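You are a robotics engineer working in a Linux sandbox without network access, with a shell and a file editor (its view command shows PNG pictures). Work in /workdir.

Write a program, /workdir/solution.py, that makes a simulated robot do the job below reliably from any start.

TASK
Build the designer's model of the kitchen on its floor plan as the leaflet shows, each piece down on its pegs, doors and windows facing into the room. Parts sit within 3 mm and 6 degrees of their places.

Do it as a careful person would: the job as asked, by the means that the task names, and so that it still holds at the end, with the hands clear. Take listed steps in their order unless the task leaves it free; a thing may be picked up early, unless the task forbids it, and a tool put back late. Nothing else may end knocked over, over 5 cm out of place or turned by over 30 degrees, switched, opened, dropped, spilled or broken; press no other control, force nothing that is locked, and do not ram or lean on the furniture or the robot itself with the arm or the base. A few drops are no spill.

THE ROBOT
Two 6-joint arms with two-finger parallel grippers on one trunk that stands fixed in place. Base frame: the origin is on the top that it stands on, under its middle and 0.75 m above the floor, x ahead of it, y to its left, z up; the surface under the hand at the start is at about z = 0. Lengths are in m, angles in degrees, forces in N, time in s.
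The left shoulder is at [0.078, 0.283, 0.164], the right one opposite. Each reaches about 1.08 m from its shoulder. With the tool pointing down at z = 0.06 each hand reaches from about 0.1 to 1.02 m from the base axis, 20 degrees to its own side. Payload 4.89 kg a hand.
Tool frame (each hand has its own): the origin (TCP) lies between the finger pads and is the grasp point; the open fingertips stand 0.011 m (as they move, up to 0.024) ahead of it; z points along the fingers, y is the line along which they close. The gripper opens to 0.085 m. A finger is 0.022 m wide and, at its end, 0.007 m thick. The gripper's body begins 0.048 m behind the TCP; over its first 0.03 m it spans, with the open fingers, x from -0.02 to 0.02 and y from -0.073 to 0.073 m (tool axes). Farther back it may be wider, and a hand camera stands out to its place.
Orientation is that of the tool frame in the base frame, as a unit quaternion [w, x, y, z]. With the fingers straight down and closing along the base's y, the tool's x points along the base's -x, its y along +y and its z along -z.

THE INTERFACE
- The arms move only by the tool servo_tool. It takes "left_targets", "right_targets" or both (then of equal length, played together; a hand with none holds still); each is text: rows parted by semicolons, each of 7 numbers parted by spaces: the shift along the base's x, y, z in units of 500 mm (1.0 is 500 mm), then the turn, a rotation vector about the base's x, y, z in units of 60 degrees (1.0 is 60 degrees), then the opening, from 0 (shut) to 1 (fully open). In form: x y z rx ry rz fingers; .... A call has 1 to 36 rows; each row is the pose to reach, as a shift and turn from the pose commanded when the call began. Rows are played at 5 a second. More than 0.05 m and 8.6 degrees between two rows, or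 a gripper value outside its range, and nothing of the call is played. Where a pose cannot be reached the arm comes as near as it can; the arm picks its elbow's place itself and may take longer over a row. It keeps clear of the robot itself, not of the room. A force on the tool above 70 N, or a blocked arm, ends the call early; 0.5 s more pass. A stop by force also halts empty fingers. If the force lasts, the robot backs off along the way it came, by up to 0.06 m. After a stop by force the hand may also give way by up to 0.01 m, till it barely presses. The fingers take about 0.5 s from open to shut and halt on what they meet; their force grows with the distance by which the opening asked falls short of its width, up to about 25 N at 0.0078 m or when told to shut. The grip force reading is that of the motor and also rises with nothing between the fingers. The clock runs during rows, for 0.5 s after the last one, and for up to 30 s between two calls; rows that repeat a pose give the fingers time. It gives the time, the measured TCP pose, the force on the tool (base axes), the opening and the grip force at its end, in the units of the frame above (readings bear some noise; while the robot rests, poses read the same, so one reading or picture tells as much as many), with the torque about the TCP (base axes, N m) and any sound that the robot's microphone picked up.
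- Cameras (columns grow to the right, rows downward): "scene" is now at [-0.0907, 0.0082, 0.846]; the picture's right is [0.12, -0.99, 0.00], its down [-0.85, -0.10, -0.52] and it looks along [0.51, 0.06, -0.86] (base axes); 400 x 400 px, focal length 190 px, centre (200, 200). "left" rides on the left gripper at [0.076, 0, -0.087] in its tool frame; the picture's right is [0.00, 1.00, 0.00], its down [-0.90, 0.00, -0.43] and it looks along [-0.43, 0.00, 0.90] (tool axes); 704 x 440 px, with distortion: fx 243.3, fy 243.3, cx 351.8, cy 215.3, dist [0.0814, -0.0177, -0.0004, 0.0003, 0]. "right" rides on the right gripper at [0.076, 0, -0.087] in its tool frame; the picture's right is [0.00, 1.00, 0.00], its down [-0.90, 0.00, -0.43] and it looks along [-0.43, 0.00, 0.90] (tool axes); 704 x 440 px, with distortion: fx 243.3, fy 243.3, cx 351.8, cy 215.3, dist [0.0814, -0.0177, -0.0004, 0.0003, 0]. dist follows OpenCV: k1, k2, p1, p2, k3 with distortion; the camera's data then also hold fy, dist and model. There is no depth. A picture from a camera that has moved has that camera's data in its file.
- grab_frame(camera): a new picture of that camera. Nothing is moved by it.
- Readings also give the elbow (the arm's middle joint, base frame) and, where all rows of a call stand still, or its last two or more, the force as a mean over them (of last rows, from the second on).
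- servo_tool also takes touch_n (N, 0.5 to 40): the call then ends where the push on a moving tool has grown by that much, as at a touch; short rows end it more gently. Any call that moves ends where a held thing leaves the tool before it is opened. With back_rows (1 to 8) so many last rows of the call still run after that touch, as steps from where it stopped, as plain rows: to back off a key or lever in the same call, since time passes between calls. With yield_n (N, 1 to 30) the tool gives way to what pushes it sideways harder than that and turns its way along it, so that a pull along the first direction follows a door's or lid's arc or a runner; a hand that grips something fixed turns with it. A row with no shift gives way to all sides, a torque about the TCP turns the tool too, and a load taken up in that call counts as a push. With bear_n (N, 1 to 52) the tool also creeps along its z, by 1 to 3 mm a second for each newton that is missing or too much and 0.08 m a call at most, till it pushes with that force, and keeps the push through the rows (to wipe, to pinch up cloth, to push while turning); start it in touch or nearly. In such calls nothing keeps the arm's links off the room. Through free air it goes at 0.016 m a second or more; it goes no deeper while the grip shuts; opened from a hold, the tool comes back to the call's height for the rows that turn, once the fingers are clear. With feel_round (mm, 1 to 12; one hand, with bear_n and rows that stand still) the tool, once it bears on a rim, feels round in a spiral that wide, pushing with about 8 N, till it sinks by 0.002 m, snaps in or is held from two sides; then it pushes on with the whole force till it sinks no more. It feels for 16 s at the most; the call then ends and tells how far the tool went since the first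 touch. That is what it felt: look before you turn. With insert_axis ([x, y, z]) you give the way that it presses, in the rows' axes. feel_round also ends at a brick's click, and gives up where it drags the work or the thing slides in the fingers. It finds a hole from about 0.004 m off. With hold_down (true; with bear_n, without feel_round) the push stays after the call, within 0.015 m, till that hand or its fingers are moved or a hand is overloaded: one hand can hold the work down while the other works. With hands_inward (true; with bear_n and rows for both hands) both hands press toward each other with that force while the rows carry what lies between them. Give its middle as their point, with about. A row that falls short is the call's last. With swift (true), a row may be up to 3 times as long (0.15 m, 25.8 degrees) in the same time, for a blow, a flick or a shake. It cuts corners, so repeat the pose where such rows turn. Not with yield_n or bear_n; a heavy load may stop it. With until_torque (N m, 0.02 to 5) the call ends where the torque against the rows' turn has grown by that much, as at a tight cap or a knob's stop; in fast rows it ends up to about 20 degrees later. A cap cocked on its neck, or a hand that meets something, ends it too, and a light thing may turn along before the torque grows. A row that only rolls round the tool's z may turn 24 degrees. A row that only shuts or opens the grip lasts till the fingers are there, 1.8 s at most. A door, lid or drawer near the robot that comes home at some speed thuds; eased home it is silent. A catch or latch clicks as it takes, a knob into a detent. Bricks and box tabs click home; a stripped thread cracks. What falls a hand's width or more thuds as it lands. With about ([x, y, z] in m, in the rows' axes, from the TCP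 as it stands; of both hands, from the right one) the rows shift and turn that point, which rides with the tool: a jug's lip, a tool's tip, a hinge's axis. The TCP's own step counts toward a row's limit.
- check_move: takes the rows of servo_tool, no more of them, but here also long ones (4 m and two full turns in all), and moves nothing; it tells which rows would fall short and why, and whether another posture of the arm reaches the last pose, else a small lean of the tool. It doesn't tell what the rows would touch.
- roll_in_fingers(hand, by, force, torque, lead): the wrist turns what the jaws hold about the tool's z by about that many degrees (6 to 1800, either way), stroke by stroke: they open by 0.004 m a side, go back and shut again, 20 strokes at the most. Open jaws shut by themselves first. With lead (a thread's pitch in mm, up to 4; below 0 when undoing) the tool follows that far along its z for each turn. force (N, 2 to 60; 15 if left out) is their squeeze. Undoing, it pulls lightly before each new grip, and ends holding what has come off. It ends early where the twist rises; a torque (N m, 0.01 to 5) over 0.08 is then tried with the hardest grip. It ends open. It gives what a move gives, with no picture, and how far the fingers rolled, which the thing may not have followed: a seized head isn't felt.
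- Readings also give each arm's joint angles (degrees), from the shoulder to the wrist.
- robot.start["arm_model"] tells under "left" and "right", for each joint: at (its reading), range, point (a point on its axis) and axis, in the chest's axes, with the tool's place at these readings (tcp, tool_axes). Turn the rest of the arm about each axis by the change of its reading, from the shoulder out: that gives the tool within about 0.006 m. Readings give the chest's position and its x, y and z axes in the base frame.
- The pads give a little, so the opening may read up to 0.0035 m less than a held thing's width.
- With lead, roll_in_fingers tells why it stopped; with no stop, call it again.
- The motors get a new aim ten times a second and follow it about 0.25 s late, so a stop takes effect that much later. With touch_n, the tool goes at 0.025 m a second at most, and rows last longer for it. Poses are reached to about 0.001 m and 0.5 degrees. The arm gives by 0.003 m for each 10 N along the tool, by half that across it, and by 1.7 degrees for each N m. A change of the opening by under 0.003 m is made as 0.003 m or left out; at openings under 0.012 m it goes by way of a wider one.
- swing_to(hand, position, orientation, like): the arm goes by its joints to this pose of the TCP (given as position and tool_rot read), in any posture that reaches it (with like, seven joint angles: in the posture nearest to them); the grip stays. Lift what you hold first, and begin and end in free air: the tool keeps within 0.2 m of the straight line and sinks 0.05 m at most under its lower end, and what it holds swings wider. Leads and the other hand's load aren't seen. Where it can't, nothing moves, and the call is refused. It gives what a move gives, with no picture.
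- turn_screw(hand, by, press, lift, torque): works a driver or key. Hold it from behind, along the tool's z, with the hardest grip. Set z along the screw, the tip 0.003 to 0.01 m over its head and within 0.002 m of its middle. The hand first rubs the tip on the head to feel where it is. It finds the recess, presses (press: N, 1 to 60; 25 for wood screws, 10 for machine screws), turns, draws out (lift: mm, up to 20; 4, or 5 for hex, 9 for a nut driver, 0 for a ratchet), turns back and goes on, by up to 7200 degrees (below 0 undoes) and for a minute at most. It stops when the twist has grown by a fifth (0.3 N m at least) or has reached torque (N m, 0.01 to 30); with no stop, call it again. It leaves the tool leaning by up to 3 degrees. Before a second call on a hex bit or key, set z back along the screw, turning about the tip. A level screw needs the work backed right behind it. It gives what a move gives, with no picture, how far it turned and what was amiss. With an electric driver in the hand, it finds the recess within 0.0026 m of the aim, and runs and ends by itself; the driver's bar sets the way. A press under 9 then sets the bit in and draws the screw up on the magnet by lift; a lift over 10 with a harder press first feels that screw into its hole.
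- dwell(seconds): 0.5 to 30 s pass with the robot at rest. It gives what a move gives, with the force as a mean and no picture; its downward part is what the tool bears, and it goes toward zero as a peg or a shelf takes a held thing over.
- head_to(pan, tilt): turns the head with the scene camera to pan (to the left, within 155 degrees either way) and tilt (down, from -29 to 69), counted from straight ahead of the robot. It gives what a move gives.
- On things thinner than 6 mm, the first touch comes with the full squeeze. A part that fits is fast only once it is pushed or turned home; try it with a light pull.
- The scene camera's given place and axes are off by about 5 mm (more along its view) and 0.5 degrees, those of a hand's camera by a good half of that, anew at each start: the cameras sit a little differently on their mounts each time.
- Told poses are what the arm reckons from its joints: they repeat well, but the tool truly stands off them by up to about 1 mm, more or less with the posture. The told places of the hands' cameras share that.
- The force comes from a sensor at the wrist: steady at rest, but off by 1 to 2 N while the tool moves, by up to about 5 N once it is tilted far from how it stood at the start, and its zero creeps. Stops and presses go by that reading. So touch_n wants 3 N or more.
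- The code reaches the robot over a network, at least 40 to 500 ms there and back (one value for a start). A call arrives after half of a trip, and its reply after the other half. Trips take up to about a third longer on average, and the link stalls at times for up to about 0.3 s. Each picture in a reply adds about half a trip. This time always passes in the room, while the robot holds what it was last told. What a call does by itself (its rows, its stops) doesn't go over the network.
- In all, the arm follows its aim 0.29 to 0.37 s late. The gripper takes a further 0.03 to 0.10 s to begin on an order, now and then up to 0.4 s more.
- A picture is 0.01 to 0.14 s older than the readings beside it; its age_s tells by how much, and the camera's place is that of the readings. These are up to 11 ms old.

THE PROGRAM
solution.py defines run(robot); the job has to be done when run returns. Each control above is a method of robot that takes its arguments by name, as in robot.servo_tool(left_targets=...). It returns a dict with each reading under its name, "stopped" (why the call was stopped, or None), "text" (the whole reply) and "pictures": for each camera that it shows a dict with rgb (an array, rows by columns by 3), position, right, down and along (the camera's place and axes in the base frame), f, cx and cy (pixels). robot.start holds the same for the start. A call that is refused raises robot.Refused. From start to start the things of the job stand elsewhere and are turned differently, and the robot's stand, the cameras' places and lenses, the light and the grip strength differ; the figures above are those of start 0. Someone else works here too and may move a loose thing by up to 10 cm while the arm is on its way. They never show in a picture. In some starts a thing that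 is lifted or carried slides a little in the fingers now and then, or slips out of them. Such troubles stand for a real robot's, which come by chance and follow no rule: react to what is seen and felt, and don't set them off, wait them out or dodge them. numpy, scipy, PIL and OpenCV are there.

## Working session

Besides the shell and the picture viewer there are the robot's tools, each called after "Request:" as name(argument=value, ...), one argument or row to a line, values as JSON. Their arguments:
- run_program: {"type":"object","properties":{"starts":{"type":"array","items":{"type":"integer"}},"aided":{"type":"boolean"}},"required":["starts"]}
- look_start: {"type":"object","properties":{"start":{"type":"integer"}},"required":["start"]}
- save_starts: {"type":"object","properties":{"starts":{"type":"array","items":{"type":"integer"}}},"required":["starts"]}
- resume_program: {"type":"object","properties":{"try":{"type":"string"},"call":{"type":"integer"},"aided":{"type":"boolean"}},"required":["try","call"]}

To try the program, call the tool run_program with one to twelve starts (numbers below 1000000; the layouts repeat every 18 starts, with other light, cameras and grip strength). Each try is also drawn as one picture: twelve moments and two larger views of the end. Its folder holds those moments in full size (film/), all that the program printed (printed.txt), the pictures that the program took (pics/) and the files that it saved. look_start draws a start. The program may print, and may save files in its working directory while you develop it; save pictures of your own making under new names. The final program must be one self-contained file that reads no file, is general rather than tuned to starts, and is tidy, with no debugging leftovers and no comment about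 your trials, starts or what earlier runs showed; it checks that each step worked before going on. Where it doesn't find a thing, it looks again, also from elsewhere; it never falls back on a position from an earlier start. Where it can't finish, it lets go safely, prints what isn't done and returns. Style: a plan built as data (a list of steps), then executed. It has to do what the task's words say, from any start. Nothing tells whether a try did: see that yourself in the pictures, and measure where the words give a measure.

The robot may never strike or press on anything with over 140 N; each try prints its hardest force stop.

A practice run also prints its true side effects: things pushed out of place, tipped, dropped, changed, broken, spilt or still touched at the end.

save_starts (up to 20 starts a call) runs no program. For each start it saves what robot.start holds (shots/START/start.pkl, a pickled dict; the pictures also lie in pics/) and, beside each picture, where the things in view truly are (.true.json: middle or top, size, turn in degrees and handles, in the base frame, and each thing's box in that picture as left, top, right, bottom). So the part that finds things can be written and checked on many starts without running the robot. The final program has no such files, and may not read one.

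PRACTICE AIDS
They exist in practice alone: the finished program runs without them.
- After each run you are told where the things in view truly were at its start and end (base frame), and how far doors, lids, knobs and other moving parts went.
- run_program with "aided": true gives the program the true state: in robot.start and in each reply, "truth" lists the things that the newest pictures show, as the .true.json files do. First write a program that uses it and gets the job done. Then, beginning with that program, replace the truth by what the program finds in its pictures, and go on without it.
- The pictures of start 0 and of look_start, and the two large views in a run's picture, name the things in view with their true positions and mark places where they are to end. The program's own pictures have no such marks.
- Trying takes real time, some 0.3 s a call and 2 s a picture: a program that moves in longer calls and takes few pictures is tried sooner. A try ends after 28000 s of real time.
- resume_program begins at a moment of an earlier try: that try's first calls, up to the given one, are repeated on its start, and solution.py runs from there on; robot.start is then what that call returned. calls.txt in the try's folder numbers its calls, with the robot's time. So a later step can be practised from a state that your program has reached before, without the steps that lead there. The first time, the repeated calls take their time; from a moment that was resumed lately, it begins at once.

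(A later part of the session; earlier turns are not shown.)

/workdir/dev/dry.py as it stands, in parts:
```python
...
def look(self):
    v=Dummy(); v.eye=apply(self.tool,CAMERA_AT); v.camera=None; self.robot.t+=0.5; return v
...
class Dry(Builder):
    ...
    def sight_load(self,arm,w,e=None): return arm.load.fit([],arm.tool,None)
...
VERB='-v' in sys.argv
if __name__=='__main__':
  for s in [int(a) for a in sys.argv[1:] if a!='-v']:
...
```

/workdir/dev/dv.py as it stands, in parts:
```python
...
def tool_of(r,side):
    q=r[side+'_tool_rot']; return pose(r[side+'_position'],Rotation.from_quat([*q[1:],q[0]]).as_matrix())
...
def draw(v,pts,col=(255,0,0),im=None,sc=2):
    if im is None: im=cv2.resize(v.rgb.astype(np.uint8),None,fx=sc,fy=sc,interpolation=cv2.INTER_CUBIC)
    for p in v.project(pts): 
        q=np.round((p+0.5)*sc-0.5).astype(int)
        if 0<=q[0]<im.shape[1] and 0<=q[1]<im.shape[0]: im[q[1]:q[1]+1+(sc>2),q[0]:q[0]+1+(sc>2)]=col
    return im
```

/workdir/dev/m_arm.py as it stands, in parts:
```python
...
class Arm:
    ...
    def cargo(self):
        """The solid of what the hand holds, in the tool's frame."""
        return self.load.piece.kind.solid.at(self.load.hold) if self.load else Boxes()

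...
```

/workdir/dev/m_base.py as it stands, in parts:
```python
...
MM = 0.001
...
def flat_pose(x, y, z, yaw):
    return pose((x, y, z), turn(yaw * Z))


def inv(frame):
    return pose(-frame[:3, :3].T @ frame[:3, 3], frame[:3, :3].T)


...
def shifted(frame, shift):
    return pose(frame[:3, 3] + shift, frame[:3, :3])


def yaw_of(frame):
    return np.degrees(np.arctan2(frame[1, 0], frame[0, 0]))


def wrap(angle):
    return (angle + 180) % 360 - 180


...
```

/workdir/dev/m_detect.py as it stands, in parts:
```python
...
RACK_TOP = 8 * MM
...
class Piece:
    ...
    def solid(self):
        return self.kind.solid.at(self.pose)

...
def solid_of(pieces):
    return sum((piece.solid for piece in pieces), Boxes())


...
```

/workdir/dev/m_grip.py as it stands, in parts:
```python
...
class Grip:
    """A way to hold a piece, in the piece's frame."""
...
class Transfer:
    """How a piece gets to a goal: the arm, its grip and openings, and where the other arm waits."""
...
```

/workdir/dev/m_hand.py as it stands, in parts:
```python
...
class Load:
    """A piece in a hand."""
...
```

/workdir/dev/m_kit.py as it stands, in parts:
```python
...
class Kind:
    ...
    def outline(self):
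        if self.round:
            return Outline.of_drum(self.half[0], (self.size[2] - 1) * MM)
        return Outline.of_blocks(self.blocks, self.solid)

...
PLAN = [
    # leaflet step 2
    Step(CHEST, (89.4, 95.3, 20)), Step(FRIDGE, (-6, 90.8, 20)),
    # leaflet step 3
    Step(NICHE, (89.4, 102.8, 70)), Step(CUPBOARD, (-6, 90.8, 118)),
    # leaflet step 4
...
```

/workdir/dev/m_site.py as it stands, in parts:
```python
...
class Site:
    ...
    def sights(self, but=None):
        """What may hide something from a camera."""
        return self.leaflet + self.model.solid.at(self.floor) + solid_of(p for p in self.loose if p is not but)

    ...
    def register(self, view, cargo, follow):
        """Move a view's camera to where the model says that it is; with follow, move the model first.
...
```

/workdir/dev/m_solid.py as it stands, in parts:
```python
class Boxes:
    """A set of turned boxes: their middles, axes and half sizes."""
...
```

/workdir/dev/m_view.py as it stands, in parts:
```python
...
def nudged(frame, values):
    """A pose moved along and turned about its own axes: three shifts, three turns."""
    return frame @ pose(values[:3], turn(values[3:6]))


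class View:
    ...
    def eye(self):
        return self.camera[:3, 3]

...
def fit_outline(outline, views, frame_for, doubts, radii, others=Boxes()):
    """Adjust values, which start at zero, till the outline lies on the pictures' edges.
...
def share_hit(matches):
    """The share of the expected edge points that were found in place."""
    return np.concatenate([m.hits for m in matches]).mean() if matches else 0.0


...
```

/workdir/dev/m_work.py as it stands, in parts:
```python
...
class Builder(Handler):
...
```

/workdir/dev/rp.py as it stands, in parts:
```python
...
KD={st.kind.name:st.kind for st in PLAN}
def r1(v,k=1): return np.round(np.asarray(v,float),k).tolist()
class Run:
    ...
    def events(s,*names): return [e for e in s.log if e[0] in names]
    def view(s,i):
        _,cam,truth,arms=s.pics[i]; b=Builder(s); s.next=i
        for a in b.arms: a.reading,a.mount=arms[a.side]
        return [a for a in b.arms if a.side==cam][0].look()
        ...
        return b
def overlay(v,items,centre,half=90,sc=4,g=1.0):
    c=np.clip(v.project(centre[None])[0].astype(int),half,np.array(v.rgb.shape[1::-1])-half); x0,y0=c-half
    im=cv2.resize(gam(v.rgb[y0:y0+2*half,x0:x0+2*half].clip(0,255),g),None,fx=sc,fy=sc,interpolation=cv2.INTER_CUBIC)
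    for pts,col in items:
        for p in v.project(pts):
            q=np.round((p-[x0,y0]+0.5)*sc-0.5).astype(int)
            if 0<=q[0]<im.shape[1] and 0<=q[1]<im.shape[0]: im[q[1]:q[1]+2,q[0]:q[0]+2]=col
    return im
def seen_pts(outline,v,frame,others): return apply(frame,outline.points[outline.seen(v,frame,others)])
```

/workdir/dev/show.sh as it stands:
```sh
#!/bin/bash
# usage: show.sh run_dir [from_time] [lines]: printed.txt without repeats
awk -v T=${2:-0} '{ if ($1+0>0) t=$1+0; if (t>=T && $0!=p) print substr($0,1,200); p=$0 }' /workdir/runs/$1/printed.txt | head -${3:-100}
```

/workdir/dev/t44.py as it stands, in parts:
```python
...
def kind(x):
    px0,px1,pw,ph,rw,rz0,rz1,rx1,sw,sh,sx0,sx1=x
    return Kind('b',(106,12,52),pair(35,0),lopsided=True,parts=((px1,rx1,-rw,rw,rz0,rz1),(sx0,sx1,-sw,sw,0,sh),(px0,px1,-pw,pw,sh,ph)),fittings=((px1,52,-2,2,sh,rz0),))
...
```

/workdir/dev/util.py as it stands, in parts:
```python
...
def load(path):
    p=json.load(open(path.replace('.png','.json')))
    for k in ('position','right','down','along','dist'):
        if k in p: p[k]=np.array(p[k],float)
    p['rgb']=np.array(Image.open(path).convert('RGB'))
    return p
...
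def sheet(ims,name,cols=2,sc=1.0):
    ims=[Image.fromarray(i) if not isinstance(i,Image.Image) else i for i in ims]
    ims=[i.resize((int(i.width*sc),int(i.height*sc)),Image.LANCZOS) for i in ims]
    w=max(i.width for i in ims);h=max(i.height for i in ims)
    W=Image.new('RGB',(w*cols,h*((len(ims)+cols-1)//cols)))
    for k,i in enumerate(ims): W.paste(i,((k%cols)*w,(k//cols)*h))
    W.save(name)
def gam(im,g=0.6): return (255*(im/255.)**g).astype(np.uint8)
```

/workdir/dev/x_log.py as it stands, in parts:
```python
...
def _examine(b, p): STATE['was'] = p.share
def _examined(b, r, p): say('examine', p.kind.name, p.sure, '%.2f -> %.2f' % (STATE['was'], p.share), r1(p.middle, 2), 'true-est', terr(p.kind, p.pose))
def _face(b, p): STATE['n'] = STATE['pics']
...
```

```bash
cd /workdir; dev/show.sh 017_start5 0 400 | grep -v -E "^ *[0-9]+   (sight|lifted|over|push True)" | cut -c1-170 | head -90
```

```text
   23 calibrate 0.99 [-0.9,0.1,-3.1] [-0.26,-0.17,-0.28]
   70 calibrate 0.98 [3.2,-0.2,3.4] [0.02,0.02,-0.19]
   98 survey [0.36,-0.049] -84.8 missing ['fridge', 'fridge cupboard', 'pantry', 'window wall'] [('beadb', 69), ('knee ', 68), ('micro', 68), ('crown', 67), ('drawe', 66)
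At the drawer chest: the island top isn't where it was.
  142 examine arch False 0.64 -> 0.40 [0.34,0.35,0.08] true-est None
  165 examine hutch wall True 0.62 -> 0.63 [0.33,0.4,0.08] true-est [1.6,0.6,-0.0] -1
  184 examine patio door wall True 0.66 -> 0.81 [0.37,-0.48,0.07] true-est None
  200 examine pantry True 0.61 -> 0.80 [0.61,-0.35,0.06] true-est [-0.3,0.8,0.5] -180
  214 examine knee wall True 0.69 -> 0.73 [0.47,-0.32,0.03] true-est None
  236 examine balustrade False 0.61 -> 0.51 [0.54,-0.33,0.03] true-est None
  256 examine drawer chest True 0.66 -> 0.62 [0.17,-0.29,0.03] true-est [0.9,2.0,-0.0] 180
  273 examine island base True 0.60 -> 0.84 [0.33,0.24,0.02] true-est [0.2,1.4,0.5] 179
  284 examine sink unit True 0.60 -> 0.82 [0.47,0.23,0.02] true-est [-0.0,1.0,0.5] 179
  304 examine beadboard niche True 0.69 -> 0.88 [0.35,-0.35,0.01] true-est [-0.6,0.6,0.5] -0
  316 examine microwave True 0.69 -> 0.68 [0.28,-0.27,0.01] true-est [-0.2,0.6,0.5] -175
At the drawer chest: the china cupboard isn't where it was.
  333 examine crown molding False 0.68 -> 0.50 [0.23,-0.42,0.01] true-est [-1.3,1.9,-0.0] -0
  352 examine sink counter True 0.64 -> 0.71 [0.41,0.22,0.01] true-est [0.5,1.0,-0.0] -0
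  367 examine fridge cupboard False 0.58 -> 0.30 [-0.05,0.07,0.02] true-est [593.4,157.8,0.0] -30
  392 examine window wall True 0.55 -> 0.90 [0.37,-0.53,0.06] true-est None
  413 examine fridge cupboard True 0.54 -> 0.83 [0.54,0.23,0.02] true-est [0.1,-0.2,-0.0] -1
  422 examine fridge True 0.53 -> 0.79 [0.56,0.31,0.05] true-est [-0.1,2.1,-0.0] 179
  445 examine island top False 0.51 -> 0.53 [0.24,0.23,0.0] true-est [11.2,1.7,0.0] 0
  455 detect [0.03,0.47,0.01,0.45] missing ['pantry', 'crown molding', 'balustrade', 'island top'] [('china', 74, '[0.406,-0.331,0.024]', '[0.0,0.0,1.0]'), ('arch', 67, '
At the drawer chest: the hutch wall isn't where it was.
  514 examine arch False 0.68 -> 0.47 [0.34,0.35,0.08] true-est [0.2,-0.4,-0.0] -1
  534 examine island top False 0.56 -> 0.55 [0.26,0.21,0.01] true-est [-4.0,27.4,-0.0] -1
At the drawer chest: the fridge isn't where it was.
  559 examine crown molding True 0.53 -> 0.63 [0.43,0.22,0.02] true-est [-202.0,-633.7,-13.4] -87
  577 examine island top False 0.55 -> 0.53 [0.26,0.21,0.01] true-est [-4.0,27.4,-0.0] -1
  587 detect [0.03,0.47,0.01,0.45] missing ['pantry', 'balustrade'] [('arch', 73, '[0.337,0.348,0.078]', '[0.0,0.0,1.0]'), ('fridg', 71, '[0.556,0.315,0.049]', '[0.0,0.0,
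At the drawer chest: the crown molding isn't where it was.
  638 examine fridge True 0.71 -> 0.73 [0.56,0.31,0.05] true-est [-0.7,0.5,-0.0] -179
  652 examine pantry False 0.58 -> 0.50 [0.28,0.04,0.04] true-est [323.5,-393.7,27.6] 154
  662 examine pantry False 0.51 -> 0.48 [0.29,0.03,0.04] true-est [320.0,-380.3,27.4] 154
  673 detect [0.03,0.47,0.01,0.45] missing ['pantry', 'crown molding', 'balustrade'] [('arch', 88, '[0.338,0.349,0.078]', '[0.0,0.0,1.0]'), ('fridg', 72, '[0.556,0.314,0.
  698 examine crown molding False 0.54 -> 0.30 [0.3,0.09,0.03] true-est [-65.6,-502.9,-25.2] -3
  720 detect [0.03,0.47,0.01,0.45] missing ['pantry', 'crown molding', 'balustrade'] [('arch', 88, '[0.338,0.349,0.078]', '[0.0,0.0,1.0]'), ('fridg', 72, '[0.556,0.314,0.
  750 examine crown molding False 0.52 -> 0.47 [0.38,0.23,0.02] true-est [-148.9,-648.5,-10.5] -93
  762 examine balustrade False 0.50 -> 0.46 [0.39,0.21,0.03] true-est None
  776 detect [0.19,0.63,-0.55,-0.11] missing ['balustrade'] [('crown', 88, '[0.234,-0.409,0.014]', '[0.0,0.0,1.0]'), ('pantr', 63, '[0.353,-0.157,0.036]', '[-1.0,-0.0,-0.
  801 examine pantry False 0.63 -> 0.49 [0.35,-0.16,0.04] true-est [254.4,-197.0,29.7] 138
  817 detect [0.19,0.63,-0.55,-0.11] missing ['pantry'] [('crown', 88, '[0.234,-0.409,0.014]', '[0.0,0.0,1.0]'), ('balus', 64, '[0.537,-0.335,0.026]', '[0.0,0.0,1.0]'), (
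At the drawer chest: the pedal bin isn't where it was.
  867 examine balustrade True 0.59 -> 0.75 [0.54,-0.34,0.03] true-est None
  888 examine pantry False 0.53 -> 0.48 [0.35,-0.14,0.04] true-est [254.0,-208.8,28.4] 48
  907 detect [0.03,0.47,0.01,0.45] missing [] [('pedal', 63, '[0.422,0.064,0.036]', '[0.0,0.0,1.0]'), ('pantr', 60, '[0.389,0.129,0.036]', '[-1.0,-0.0,-0.0]'), ('pedal', 
  923 examine pedal bin False 0.63 -> 0.35 [0.42,0.07,0.04] true-est None
  939 examine pantry True 0.61 -> 0.58 [0.39,0.13,0.04] true-est [218.0,-482.4,29.4] 153
At the drawer chest: the arch isn't where it was.
  959 examine pedal bin False 0.56 -> 0.28 [0.3,0.31,0.01] true-est None
  971 examine pedal bin False 0.55 -> 0.28 [0.4,0.3,0.01] true-est None
  981 examine pedal bin False 0.53 -> 0.31 [0.46,0.03,0.04] true-est None
  990 examine pedal bin False 0.52 -> 0.46 [0.44,0.07,0.03] true-est None
 1003 examine pedal bin False 0.52 -> 0.24 [0.32,0.32,0.01] true-est None
 1014 detect [0.03,0.47,0.01,0.45] missing ['pedal bin'] [('pantr', 44, '[0.39,0.127,0.036]', '[-1.0,-0.0,-0.0]'), ('arch', 82, '[0.338,0.348,0.078]', '[0.0,0.0,1.0]'), (
At the drawer chest: the sink unit isn't where it was.
 1053 examine pedal bin False 0.53 -> 0.31 [0.44,0.17,0.01] true-est None
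 1070 detect [0.03,0.47,0.01,0.45] missing ['pedal bin'] [('arch', 87, '[0.337,0.349,0.079]', '[0.0,0.0,1.0]'), ('sink ', 60, '[0.461,0.263,0.021]', '[0.0,0.0,1.0]'), ('p
At the drawer chest: the arch isn't where it was.
 1083 FAILED the drawer chest isn't in its place
 1097 examine sink unit True 0.61 -> 0.81 [0.46,0.26,0.02] true-est [0.4,0.9,0.5] 180
 1109 examine pedal bin False 0.52 -> 0.36 [0.23,0.05,0.03] true-est None
 1121 detect [0.03,0.47,0.01,0.45] missing ['pedal bin'] [('sink ', 81, '[0.461,0.262,0.021]', '[0.0,0.0,1.0]'), ('arch', 73, '[0.337,0.347,0.078]', '[0.0,0.0,1.0]'), ('a
At the fridge: the pantry isn't where it was.
 1152 detect [0.03,0.47,0.01,0.45] missing ['pedal bin'] [('arch', 91, '[0.338,0.349,0.078]', '[0.0,0.0,1.0]'), ('pantr', 68, '[0.383,0.101,0.042]', '[0.0,1.0,0.0]'), ('p
 1169 examine pantry False 0.68 -> 0.48 [0.38,0.1,0.04] true-est [224.4,-452.2,25.8] 155
 1180 examine pedal bin False 0.54 -> 0.35 [0.36,0.1,0.03] true-est [300.2,-444.4,-18.5] 178
 1192 examine pedal bin False 0.54 -> 0.19 [0.22,0.44,0.01] true-est None
 1208 examine pedal bin False 0.52 -> 0.43 [0.44,0.12,0.03] true-est None
 1224 examine pedal bin False 0.51 -> 0.23 [0.34,0.31,0.01] true-est None
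 1253 detect [0.03,0.47,0.01,0.45] missing ['pantry', 'pedal bin'] [('sink ', 54, '[0.462,0.263,0.021]', '[0.0,0.0,1.0]'), ('arch', 75, '[0.335,0.347,0.078]', '[0.0,0.0,1
 1274 detect [0.19,0.63,-0.55,-0.11] missing ['pantry', 'pedal bin'] [('sink ', 54, '[0.462,0.263,0.021]', '[0.0,0.0,1.0]'), ('arch', 75, '[0.335,0.347,0.078]', '[0.0,0.0
 1301 examine pantry True 0.54 -> 0.59 [0.37,-0.18,0.04] true-est [233.5,-169.1,25.8] 155
 1317 examine pedal bin False 0.51 -> 0.23 [0.41,-0.27,0.01] true-est None
 1341 detect [0.19,0.63,-0.55,-0.11] missing [] [('pantr', 45, '[0.375,-0.184,0.04]', '[0.0,1.0,0.0]'), ('pedal', 68, '[0.659,-0.347,0.012]', '[0.0,0.0,1.0]'), ('pedal', 
At the fridge: the pantry isn't where it was.
 1378 examine pedal bin False 0.68 -> 0.45 [0.66,-0.35,0.01] true-est None
 1394 detect [0.03,0.47,0.01,0.45] missing [] [('pedal', 71, '[0.423,0.305,0.003]', '[-1.0,-0.0,-0.0]'), ('pantr', 61, '[0.611,-0.353,0.062]', '[0.0,0.0,1.0]'), ('pedal',
 1419 examine pantry True 0.62 -> 0.66 [0.61,-0.35,0.06] true-est [0.6,1.7,0.5] 179
 1442 examine pedal bin False 0.71 -> 0.34 [0.42,0.31,0.0] true-est [234.2,-654.6,10.4] 6
 1461 examine pedal bin False 0.53 -> 0.42 [0.45,0.14,0.04] true-est [209.0,-488.9,-23.1] 96
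 1482 detect [0.03,0.47,0.01,0.45] missing ['pedal bin'] [('pantr', 45, '[0.375,-0.184,0.04]', '[0.0,1.0,0.0]'), ('pantr', 66, '[0.609,-0.355,0.062]', '[0.0,0.0,1.0]'), (
 1505 examine pedal bin False 0.58 -> 0.36 [0.32,0.32,0.01] true-est None
At the fridge: the island base isn't where it was.
At the fridge: the hutch wall isn't where it was.
 1555 examine pedal bin False 0.51 -> 0.42 [0.2,0.34,0.01] true-est None
 1566 examine pedal bin False 0.55 -> 0.46 [0.33,0.31,0.01] true-est None
 1578 detect [0.03,0.47,0.01,0.45] missing ['pedal bin'] [('islan', 71, '[0.334,0.241,0.025]', '[0.0,0.0,1.0]'), ('arch', 62, '[0.337,0.35,0.082]', '[0.0,0.0,1.0]'), ('hu
 1620 examine arch False 0.62 -> 0.48 [0.34,0.35,0.08] true-est [-0.1,-0.2,-5.3] -1
```

```bash
cd /workdir/dev; python - <<'EOF'
from ed import sub
s=open('rp.py').read()
a=s.index("    def view(s,i):"); b=s.index("def overlay(")
s=s[:a]+'''    def view(s,i,mounts=None):
        _,cam,truth,arms=s.pics[i]; b=Builder(s); keep=s.next; s.next=i
        for a in b.arms: a.reading,a.mount=arms[a.side]; a.mount=s.mounts()[a.side] if mounts is None else mounts[a.side]
        v=[a for a in b.arms if a.side==cam][0].look(); v.number=i; v.side=cam; v.tool=tool_of(arms[cam][0],cam); s.next=keep
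        return v
    def mounts(s): return {k:v[1] for k,v in s.pics[-1][3].items()}
    def truth(s,i): return s.pics[i][2]
    def at(s,t,*names): return min(s.events(*names),key=lambda e:abs(e[1]['t']-t))
    def restore(s,e,views=True):
        d=e[1]; b=Builder(s); s.next=d['pic']; site=b.site=Site(d['floor'],np.eye(4),[s.view(i) for i in d['views']] if views else [])
        site.leaflet=Boxes(**d['leaflet']); site.bare_racks=Boxes(**d['racks']); site.built=tuple(PLAN[i] for i in d['built'])
        def mk(p): return Piece(**{k:(KD[v] if k=='kind' else v) for k,v in p.items() if k in Piece.__dataclass_fields__})
        site.loose=[mk(p) for p in d['loose']]; site.lost=[mk(p) for p in d['lost']]
        for a in b.arms:
            x=d['arms'][a.side]; a.reading,a.aim,a.mount,a.opening=x['reading'],x['aim'],x['mount'],x['opening']
            if x['load']:
                l=x['load']; a.load=Load(Piece(KD[l['name']],np.eye(4)),Transfer(a,Grip(**l['grip']),np.eye(4),l['goal'],0,l['release'],None),l['hold'])
        b.by={a.side:a for a in b.arms}; b.step=d['step'] is not None and PLAN[d['step']]
        return b
'''+s[b:]
open('rp.py','w').write(s)
EOF
cat util.py; cat ed.py; cat > t52.py <<'EOF'
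from rp import *
R=Run('017_start5')
ims=[gam(R.view(i).rgb.clip(0,255),1.0) for i in (0,4,5,6,7,8,14,15,16)]
Image.fromarray(sheet(ims,3)).save('/workdir/o.png') if not isinstance(sheet(ims,3),Image.Image) else sheet(ims,3).save('/workdir/o.png')
EOF
cd ..; python dev/t52.py
```

```text
import numpy as np, cv2, json, pickle
from PIL import Image
def load(path):
    p=json.load(open(path.replace('.png','.json')))
    for k in ('position','right','down','along','dist'):
        if k in p: p[k]=np.array(p[k],float)
    p['rgb']=np.array(Image.open(path).convert('RGB'))
    return p
def K(p): return np.array([[p['f'],0,p['cx']],[0,p.get('fy',p['f']),p['cy']],[0,0,1.]])
def Rm(p):
    R=np.array([p['right'],p['down'],p['along']]); u,s,v=np.linalg.svd(R); return u@v
def ray(p,uv):
    uv=np.array(uv,float).reshape(-1,1,2)
    n=cv2.undistortPoints(uv,K(p),p.get('dist',np.zeros(5))).reshape(-1,2)
    return np.c_[n,np.ones(len(n))]@Rm(p)
def onz(p,uv,z):
    d=ray(p,uv); t=(z-p['position'][2])/d[:,2]; return p['position']+d*t[:,None]
def proj(p,X):
    X=np.array(X,float).reshape(-1,3); c=(X-p['position'])@Rm(p).T
    return cv2.projectPoints(c,np.zeros(3),np.zeros(3),K(p),p.get('dist',np.zeros(5)))[0].reshape(-1,2)
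def tri(obs):
    A=np.zeros((3,3));b=np.zeros(3)
    for p,uv in obs:
        d=ray(p,uv)[0]; d/=np.linalg.norm(d); M=np.eye(3)-np.outer(d,d); A+=M;b+=M@p['position']
    return np.linalg.solve(A,b)
def sheet(ims,name,cols=2,sc=1.0):
    ims=[Image.fromarray(i) if not isinstance(i,Image.Image) else i for i in ims]
    ims=[i.resize((int(i.width*sc),int(i.height*sc)),Image.LANCZOS) for i in ims]
    w=max(i.width for i in ims);h=max(i.height for i in ims)
    W=Image.new('RGB',(w*cols,h*((len(ims)+cols-1)//cols)))
    for k,i in enumerate(ims): W.paste(i,((k%cols)*w,(k//cols)*h))
    W.save(name)
def gam(im,g=0.6): return (255*(im/255.)**g).astype(np.uint8)
def sub(f,a,b,n=1):
    f='/workdir/dev/'+f; s=open(f).read(); assert s.count(a)>=1,(f,a); assert n==0 or s.count(a)==n,(s.count(a),a); open(f,'w').write(s.replace(a,b))Traceback (most recent call last):
    format = EXTENSION[ext]
             ~~~~~~~~~^^^^^
KeyError: ''

The above exception was the direct cause of the following exception:

Traceback (most recent call last):
  File "/workdir/dev/t52.py", line 4, in <module>
    Image.fromarray(sheet(ims,3)).save('/workdir/o.png') if not isinstance(sheet(ims,3),Image.Image) else sheet(ims,3).save('/workdir/o.png')
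                                                                           ~~~~~^^^^^^^
  File "/workdir/dev/util.py", line 32, in sheet
    W.save(name)
    ~~~~~~^^^^^^
ValueError: unknown file extension: 
```

```bash
cd /workdir; cat > dev/t52.py <<'EOF'
from rp import *
R=Run('017_start5')
sheet([gam(R.view(i).rgb.clip(0,255),1.0) for i in (0,4,5,6,7,8,14,15,16)],'/workdir/o.png',3,0.9)
EOF
python dev/t52.py
```

```text
(no output)
```

View /workdir/o.png

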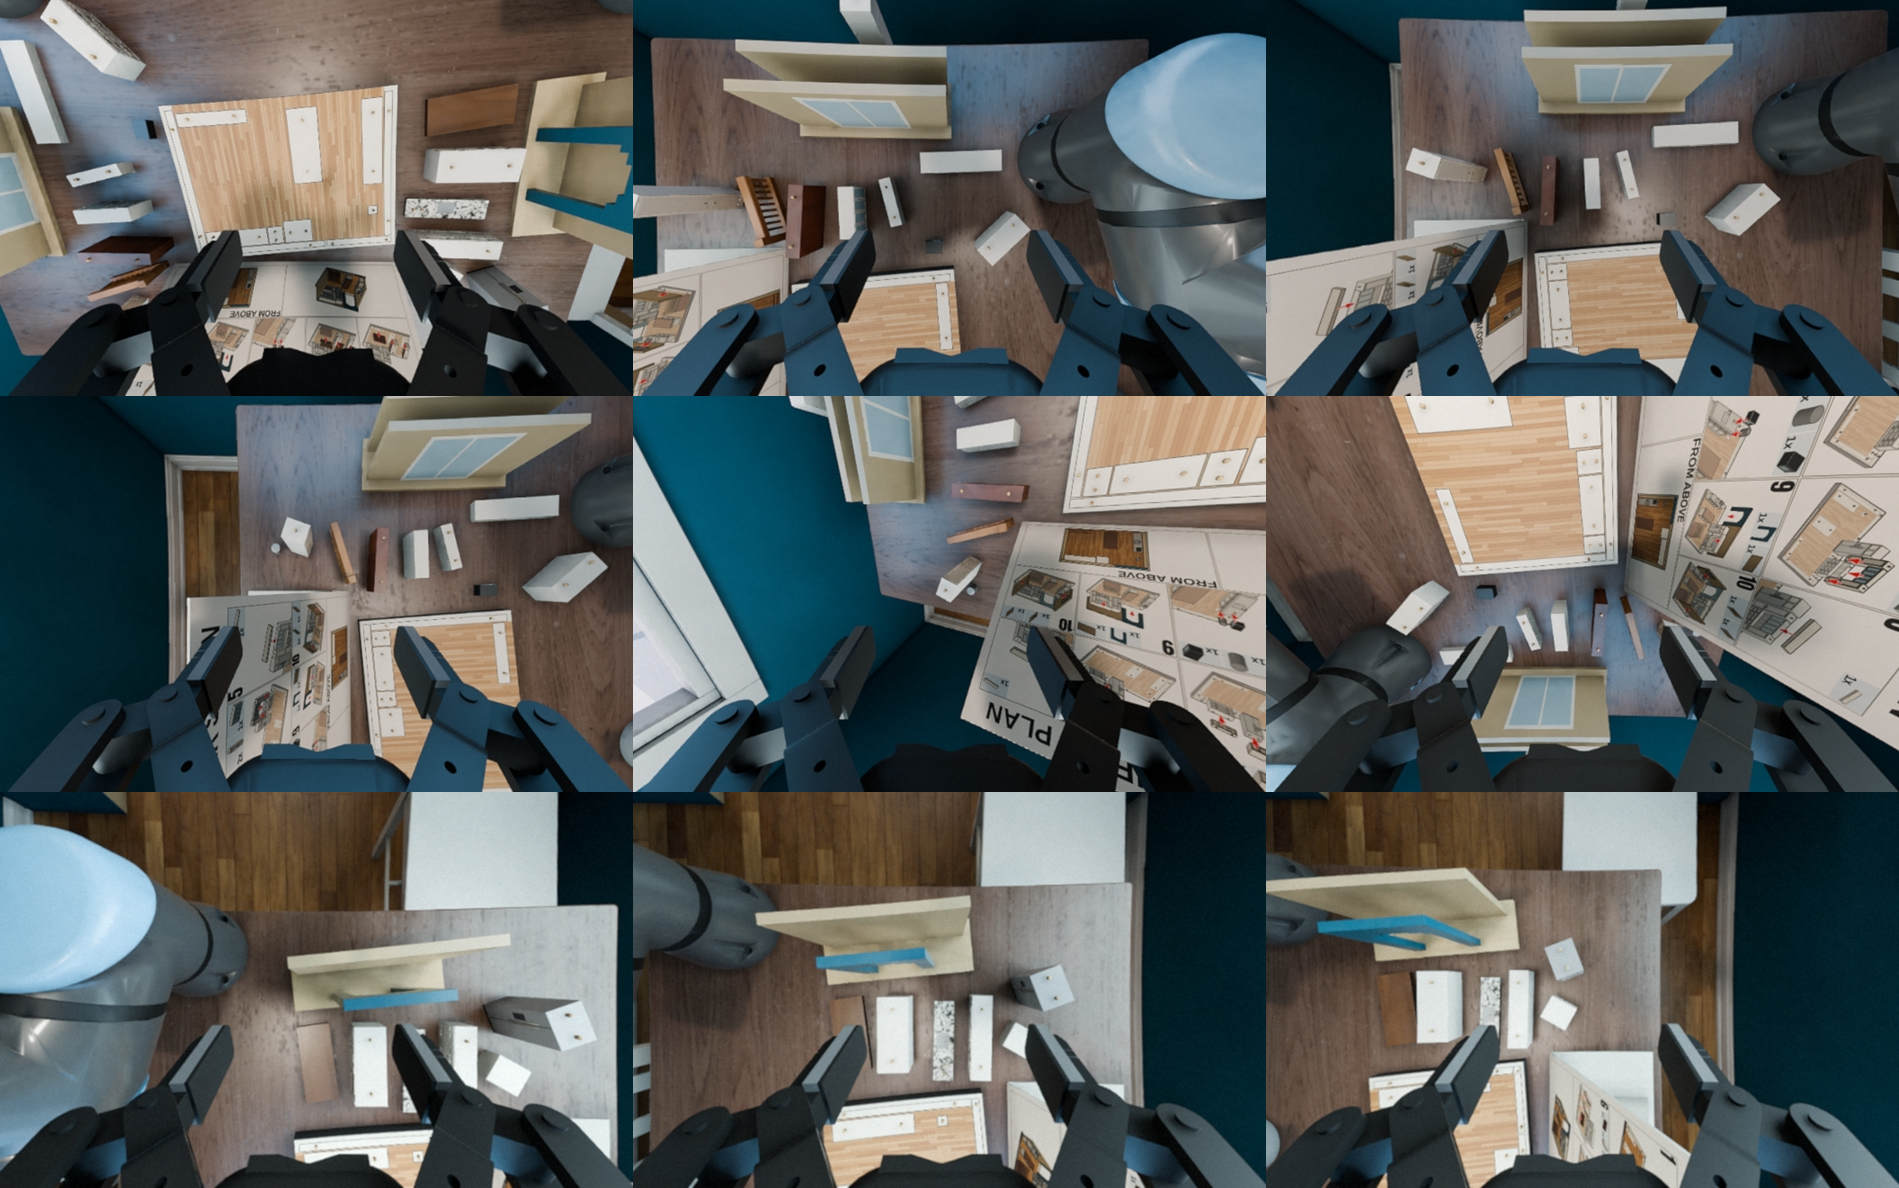

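```bash
cd /workdir; cat > dev/t53.py <<'EOF'
from rp import *
R=Run(sys.argv[1])
e=R.events('mend')[0]; b=R.restore(e); site=b.site
T={}
for i in range(20):
    for t in R.truth(i) or []: T[(t['name'].replace('model ',''),tuple(np.round(t['centre'],3)))]=t
print(R.mounts())
ps=[]
for (n,_),t in T.items():
    k=[k for k in KD.values() if n.endswith(k.name)]
    if not k: print('?',n,t['centre'],t.get('size')); continue
    k=k[0]; ps.append(Piece(k,flat_pose(*t['centre'][:2],RACK_TOP*k.racked,t['yaw'])))
for v in site.views:
    out=[]
    for p in ps:
        others=solid_of(q for q in ps if q is not p)+site.leaflet
        def as_seen(val,view): 
            d=np.linalg.norm(p.middle-view.eye)/243
            return shifted(p.pose,view.camera[:3,:2]@val*d)
        val,cov,m=fit_outline(p.kind.outline,[v],as_seen,[3,3],(4,3,2,1.5),others)
        if m and len(m[0].index)>30 and np.linalg.norm(p.middle-v.eye)<0.5: out.append('%s %.2f (%.1f,%.1f)'%(p.kind.name[:4],share_hit(m),*val))
    print(v.number,v.side,' '.join(out))
EOF
python dev/t53.py 017_start5
```

```text
{'right': array([-8.58940206e-04,  1.44632693e-04, -3.06590625e-03, -2.57765950e-01,
       -1.65638202e-01, -2.80520472e-01]), 'left': array([ 0.00318369, -0.0002299 ,  0.00336216,  0.01520338,  0.01903157,
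       -0.19112746])}
? floor [0.36, -0.049, 0.013] [0.356, 0.262, 0.026]
0 right draw 0.91 (-1.3,0.7) isla 0.79 (0.3,-0.7) isla 1.00 (0.2,-1.0) sink 0.88 (1.0,-0.7) sink 0.75 (0.5,-0.9) micr 0.93 (-0.5,0.9) arch 0.97 (0.9,-1.3)
1 right bead 0.91 (1.3,0.7) chin 0.88 (1.5,0.6) micr 0.77 (1.1,0.6)
2 right isla 0.96 (0.6,0.1) isla 1.00 (0.8,-0.2) sink 0.76 (1.4,0.4) sink 0.75 (1.1,0.1)
3 right draw 0.86 (1.7,-0.5) bead 0.96 (1.6,-1.6) chin 0.77 (1.4,-1.5) isla 0.86 (-0.1,1.0) isla 0.87 (0.1,1.0) sink 0.73 (-0.3,1.3) micr 0.86 (1.2,-1.0) hutc 0.97 (0.8,1.6) arch 1.00 (0.6,1.4)
4 right draw 1.00 (0.9,-0.4) bead 1.00 (-0.2,0.3) chin 0.98 (-0.1,0.8) pant 0.88 (-0.3,1.2) crow 1.00 (-0.2,-0.9) micr 1.00 (0.7,0.5) pati 0.94 (-0.6,0.7) wind 0.97 (-0.2,0.4) pant 0.95 (-1.1,-0.4)
5 right draw 0.99 (1.4,-1.1) bead 0.94 (0.3,-0.6) chin 1.00 (0.3,-0.2) pant 0.85 (-0.4,0.6) crow 0.71 (0.1,-1.8) micr 0.91 (0.8,-0.9) pati 0.92 (-0.4,-0.3) wind 0.95 (0.2,-0.7)
6 right bead 1.00 (0.6,-1.1) chin 1.00 (0.6,-0.9) pant 0.89 (-0.3,-0.3) pati 0.93 (-0.1,-1.2) wind 0.96 (-0.2,-1.1) peda 0.91 (-0.1,0.3)
7 right chin 0.99 (-1.0,-0.5) pant 0.96 (-0.3,0.3) pati 0.99 (-0.8,0.5) wind 1.00 (-1.0,0.4) peda 0.98 (0.4,0.1)
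8 right draw 0.94 (0.0,1.4) bead 0.97 (0.6,0.9) chin 0.91 (0.6,0.9) micr 0.94 (0.1,1.1) pati 0.99 (1.2,0.8)
9 right draw 0.90 (-0.2,0.9) bead 0.81 (1.1,0.2) chin 0.96 (1.3,-0.1) crow 0.99 (1.0,1.0) micr 0.90 (-0.1,0.1) pati 0.99 (1.2,0.3)
10 left draw 0.85 (-1.8,0.8) isla 0.72 (-0.1,-1.1) isla 1.00 (-0.3,-1.3) sink 0.77 (0.7,-0.9) sink 0.73 (0.3,-1.4) micr 0.88 (-0.9,1.0) hutc 0.77 (0.8,-2.6) arch 0.90 (0.5,-1.8)
11 left isla 0.96 (1.4,0.1) isla 0.99 (1.3,-0.3) sink 0.79 (1.5,0.7) sink 0.75 (1.4,0.4) arch 0.98 (1.7,0.2)
12 left draw 0.93 (0.6,1.8) bead 0.90 (1.3,0.9) chin 0.85 (1.5,0.8) micr 0.78 (1.0,1.0)
13 left draw 0.92 (2.1,-0.8) bead 0.93 (1.7,-1.7) chin 0.87 (1.5,-1.9) isla 0.78 (0.3,1.5) isla 0.84 (0.5,1.2) sink 0.62 (-0.3,0.4) micr 0.78 (1.5,-1.2) hutc 0.94 (0.3,2.4) arch 0.87 (-0.1,1.9)
14 left frid 0.89 (2.0,-0.8) frid 0.96 (1.8,-1.0) isla 0.78 (1.3,0.8) isla 0.85 (1.7,1.2) sink 0.83 (1.9,-0.2) hutc 0.51 (0.0,-0.4) arch 0.70 (1.7,0.0)
15 left frid 0.93 (1.3,-0.0) frid 0.98 (1.0,0.0) isla 0.91 (0.8,1.9) isla 0.99 (0.7,1.8) sink 0.67 (1.6,1.2) sink 0.99 (0.8,1.3) hutc 0.60 (-0.7,0.7) arch 0.74 (0.0,2.1)
16 left frid 1.00 (0.5,0.8) frid 0.80 (0.4,0.8) isla 0.98 (0.3,1.9) sink 0.92 (0.7,1.6) sink 0.98 (0.4,1.5) hutc 0.83 (-0.2,1.1) arch 0.76 (0.0,1.8)
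17 left frid 0.86 (-0.5,0.7) frid 0.72 (-0.1,0.8) sink 0.81 (-1.5,0.8) sink 0.90 (-1.9,0.4) hutc 0.95 (-0.4,-0.9) arch 0.99 (-1.1,-0.5)
18 left frid 0.82 (0.4,0.4) frid 0.98 (0.4,0.6) isla 0.94 (0.7,-1.2) isla 0.94 (0.6,-1.5) sink 0.95 (0.4,-0.3) sink 0.95 (0.7,-0.7) hutc 0.99 (1.6,0.1) arch 0.89 (1.2,-0.4)
19 left frid 0.90 (-0.1,1.2) frid 0.94 (-0.1,1.3) isla 0.90 (-0.1,-0.2) isla 0.96 (-0.2,0.1) sink 0.62 (-0.4,0.8) sink 0.80 (-0.2,0.1) hutc 0.94 (1.5,0.3) arch 0.89 (0.6,-0.0)
```

```bash
cd /workdir; cat > dev/t54.py <<'EOF'
from rp import *
def true_pieces(truths):
    T={}
    for tr in truths:
        for t in tr or []: T.setdefault((t['name'].replace('model ',''),tuple(np.round(t['centre'],2))),t)
    ps=[]
    for (n,_),t in T.items():
        k=[k for k in KD.values() if n.endswith(k.name)]
        if k: ps.append(Piece(k[0],flat_pose(*t['centre'][:2],RACK_TOP*k[0].racked,t['yaw'])))
        elif n=='floor': fl=t
    return ps,fl
if __name__=='__main__':
  for name in sys.argv[1:]:
    R=Run(name); b=R.restore(R.events('mend')[0]); site=b.site
    ps,fl=true_pieces([R.truth(i) for i in range(20)])
    whole=functools.reduce(lambda a,b:a+b,[p.kind.outline.at(p.pose) for p in ps])
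    print(name,'floor err',r1((site.floor[:2,3]-fl['centre'][:2])/MM),r1(wrap(yaw_of(site.floor)-fl['yaw']),2))
    for side in 'right','left':
        vs=[v for v in site.views if v.side==side]; m0=R.mounts()[side]
        def as_seen(val,view): return view.camera@inv(nudged(view.camera,val))
        val,cov,m=fit_outline(whole,vs,as_seen,[4*MM]*3+[.5]*3,(4,3,2,1.5,1.5),site.leaflet)
        _,_,mm=fit_outline(whole,vs,as_seen,[1e-6]*6,(1.5,),site.leaflet)
        print(' ',side,'d',r1(val[:3]/MM),r1(val[3:],2),'%.2f -> %.2f'%(share_hit(mm),share_hit(m)))
EOF
python dev/t54.py 017_start{0,1,2,5,11,12}
```

```text
017_start0 floor err [-0.2, -1.4] 0.01
  right d [0.1, -0.7, 1.7] [-0.03, -0.06, 0.36] 0.59 -> 0.83
  left d [-0.1, -1.6, 1.0] [-0.16, -0.07, 0.5] 0.54 -> 0.81
017_start1 floor err [0.4, -0.2] -0.06
  right d [0.4, 0.1, 1.5] [0.05, 0.05, -0.41] 0.59 -> 0.94
  left d [-0.1, 0.6, 1.2] [0.15, -0.06, 0.12] 0.81 -> 0.92
017_start2 floor err [-0.1, -0.2] -0.09
  right d [-0.4, -0.1, 2.0] [0.05, 0.05, 0.05] 0.75 -> 0.84
  left d [0.4, -0.4, 1.4] [-0.02, -0.06, 0.04] 0.79 -> 0.88
017_start5 floor err [0.2, -0.2] 0.2
  right d [-0.2, -0.4, 1.3] [-0.01, -0.06, 0.42] 0.55 -> 0.88
  left d [-0.7, -1.8, 1.1] [-0.25, -0.0, 0.57] 0.48 -> 0.80
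017_start11 floor err [-0.1, -0.4] 0.49
  right d [-0.0, -0.4, 0.8] [-0.02, 0.0, -0.04] 0.86 -> 0.88
  left d [-0.0, -0.0, 0.9] [0.01, -0.02, 0.12] 0.85 -> 0.92
017_start12 floor err [0.2, -0.3] -0.44
  right d [0.2, -0.3, 1.4] [-0.02, 0.01, -0.11] 0.78 -> 0.86
  left d [-0.0, 0.4, 1.2] [0.1, 0.0, -0.1] 0.84 -> 0.90
```

```bash
cd /workdir; cat > dev/t55.py <<'EOF'
from rp import *
R=Run(sys.argv[1]); ims=[]
for t in sys.argv[2:]:
    e=R.at(float(t),'sight_load'); b=R.restore(e,False); arm=b.by[e[2][0]]; watched=e[2][1]
    n=e[1]['pic']; vs=[R.view(n)]+([R.view(n+1)] if watched else [])
    fit=b.sight_load(arm,watched,R.view(e[2][2]) if len(e[2])>2 and e[2][2] else None)
    k=arm.load.piece.kind; print(t,n,fit.share)
    for v in vs:
        b.site.register(v,arm.cargo.at(arm.tool),False)
        im=draw(v,seen_pts(k.outline,v,fit.pose,b.site.sights()),(255,0,0))
        im=draw(v,seen_pts(b.site.model,v,b.site.floor,k.solid.at(fit.pose)),(0,255,0),im); ims.append(im)
sheet(ims,'/workdir/o.png',2,0.7 if len(ims)>2 else 0.7)
EOF
python dev/t55.py 017_start1 1879 1953
```

```text
1879 250 0.9859154929577465
1953 264 0.9303135888501742
```

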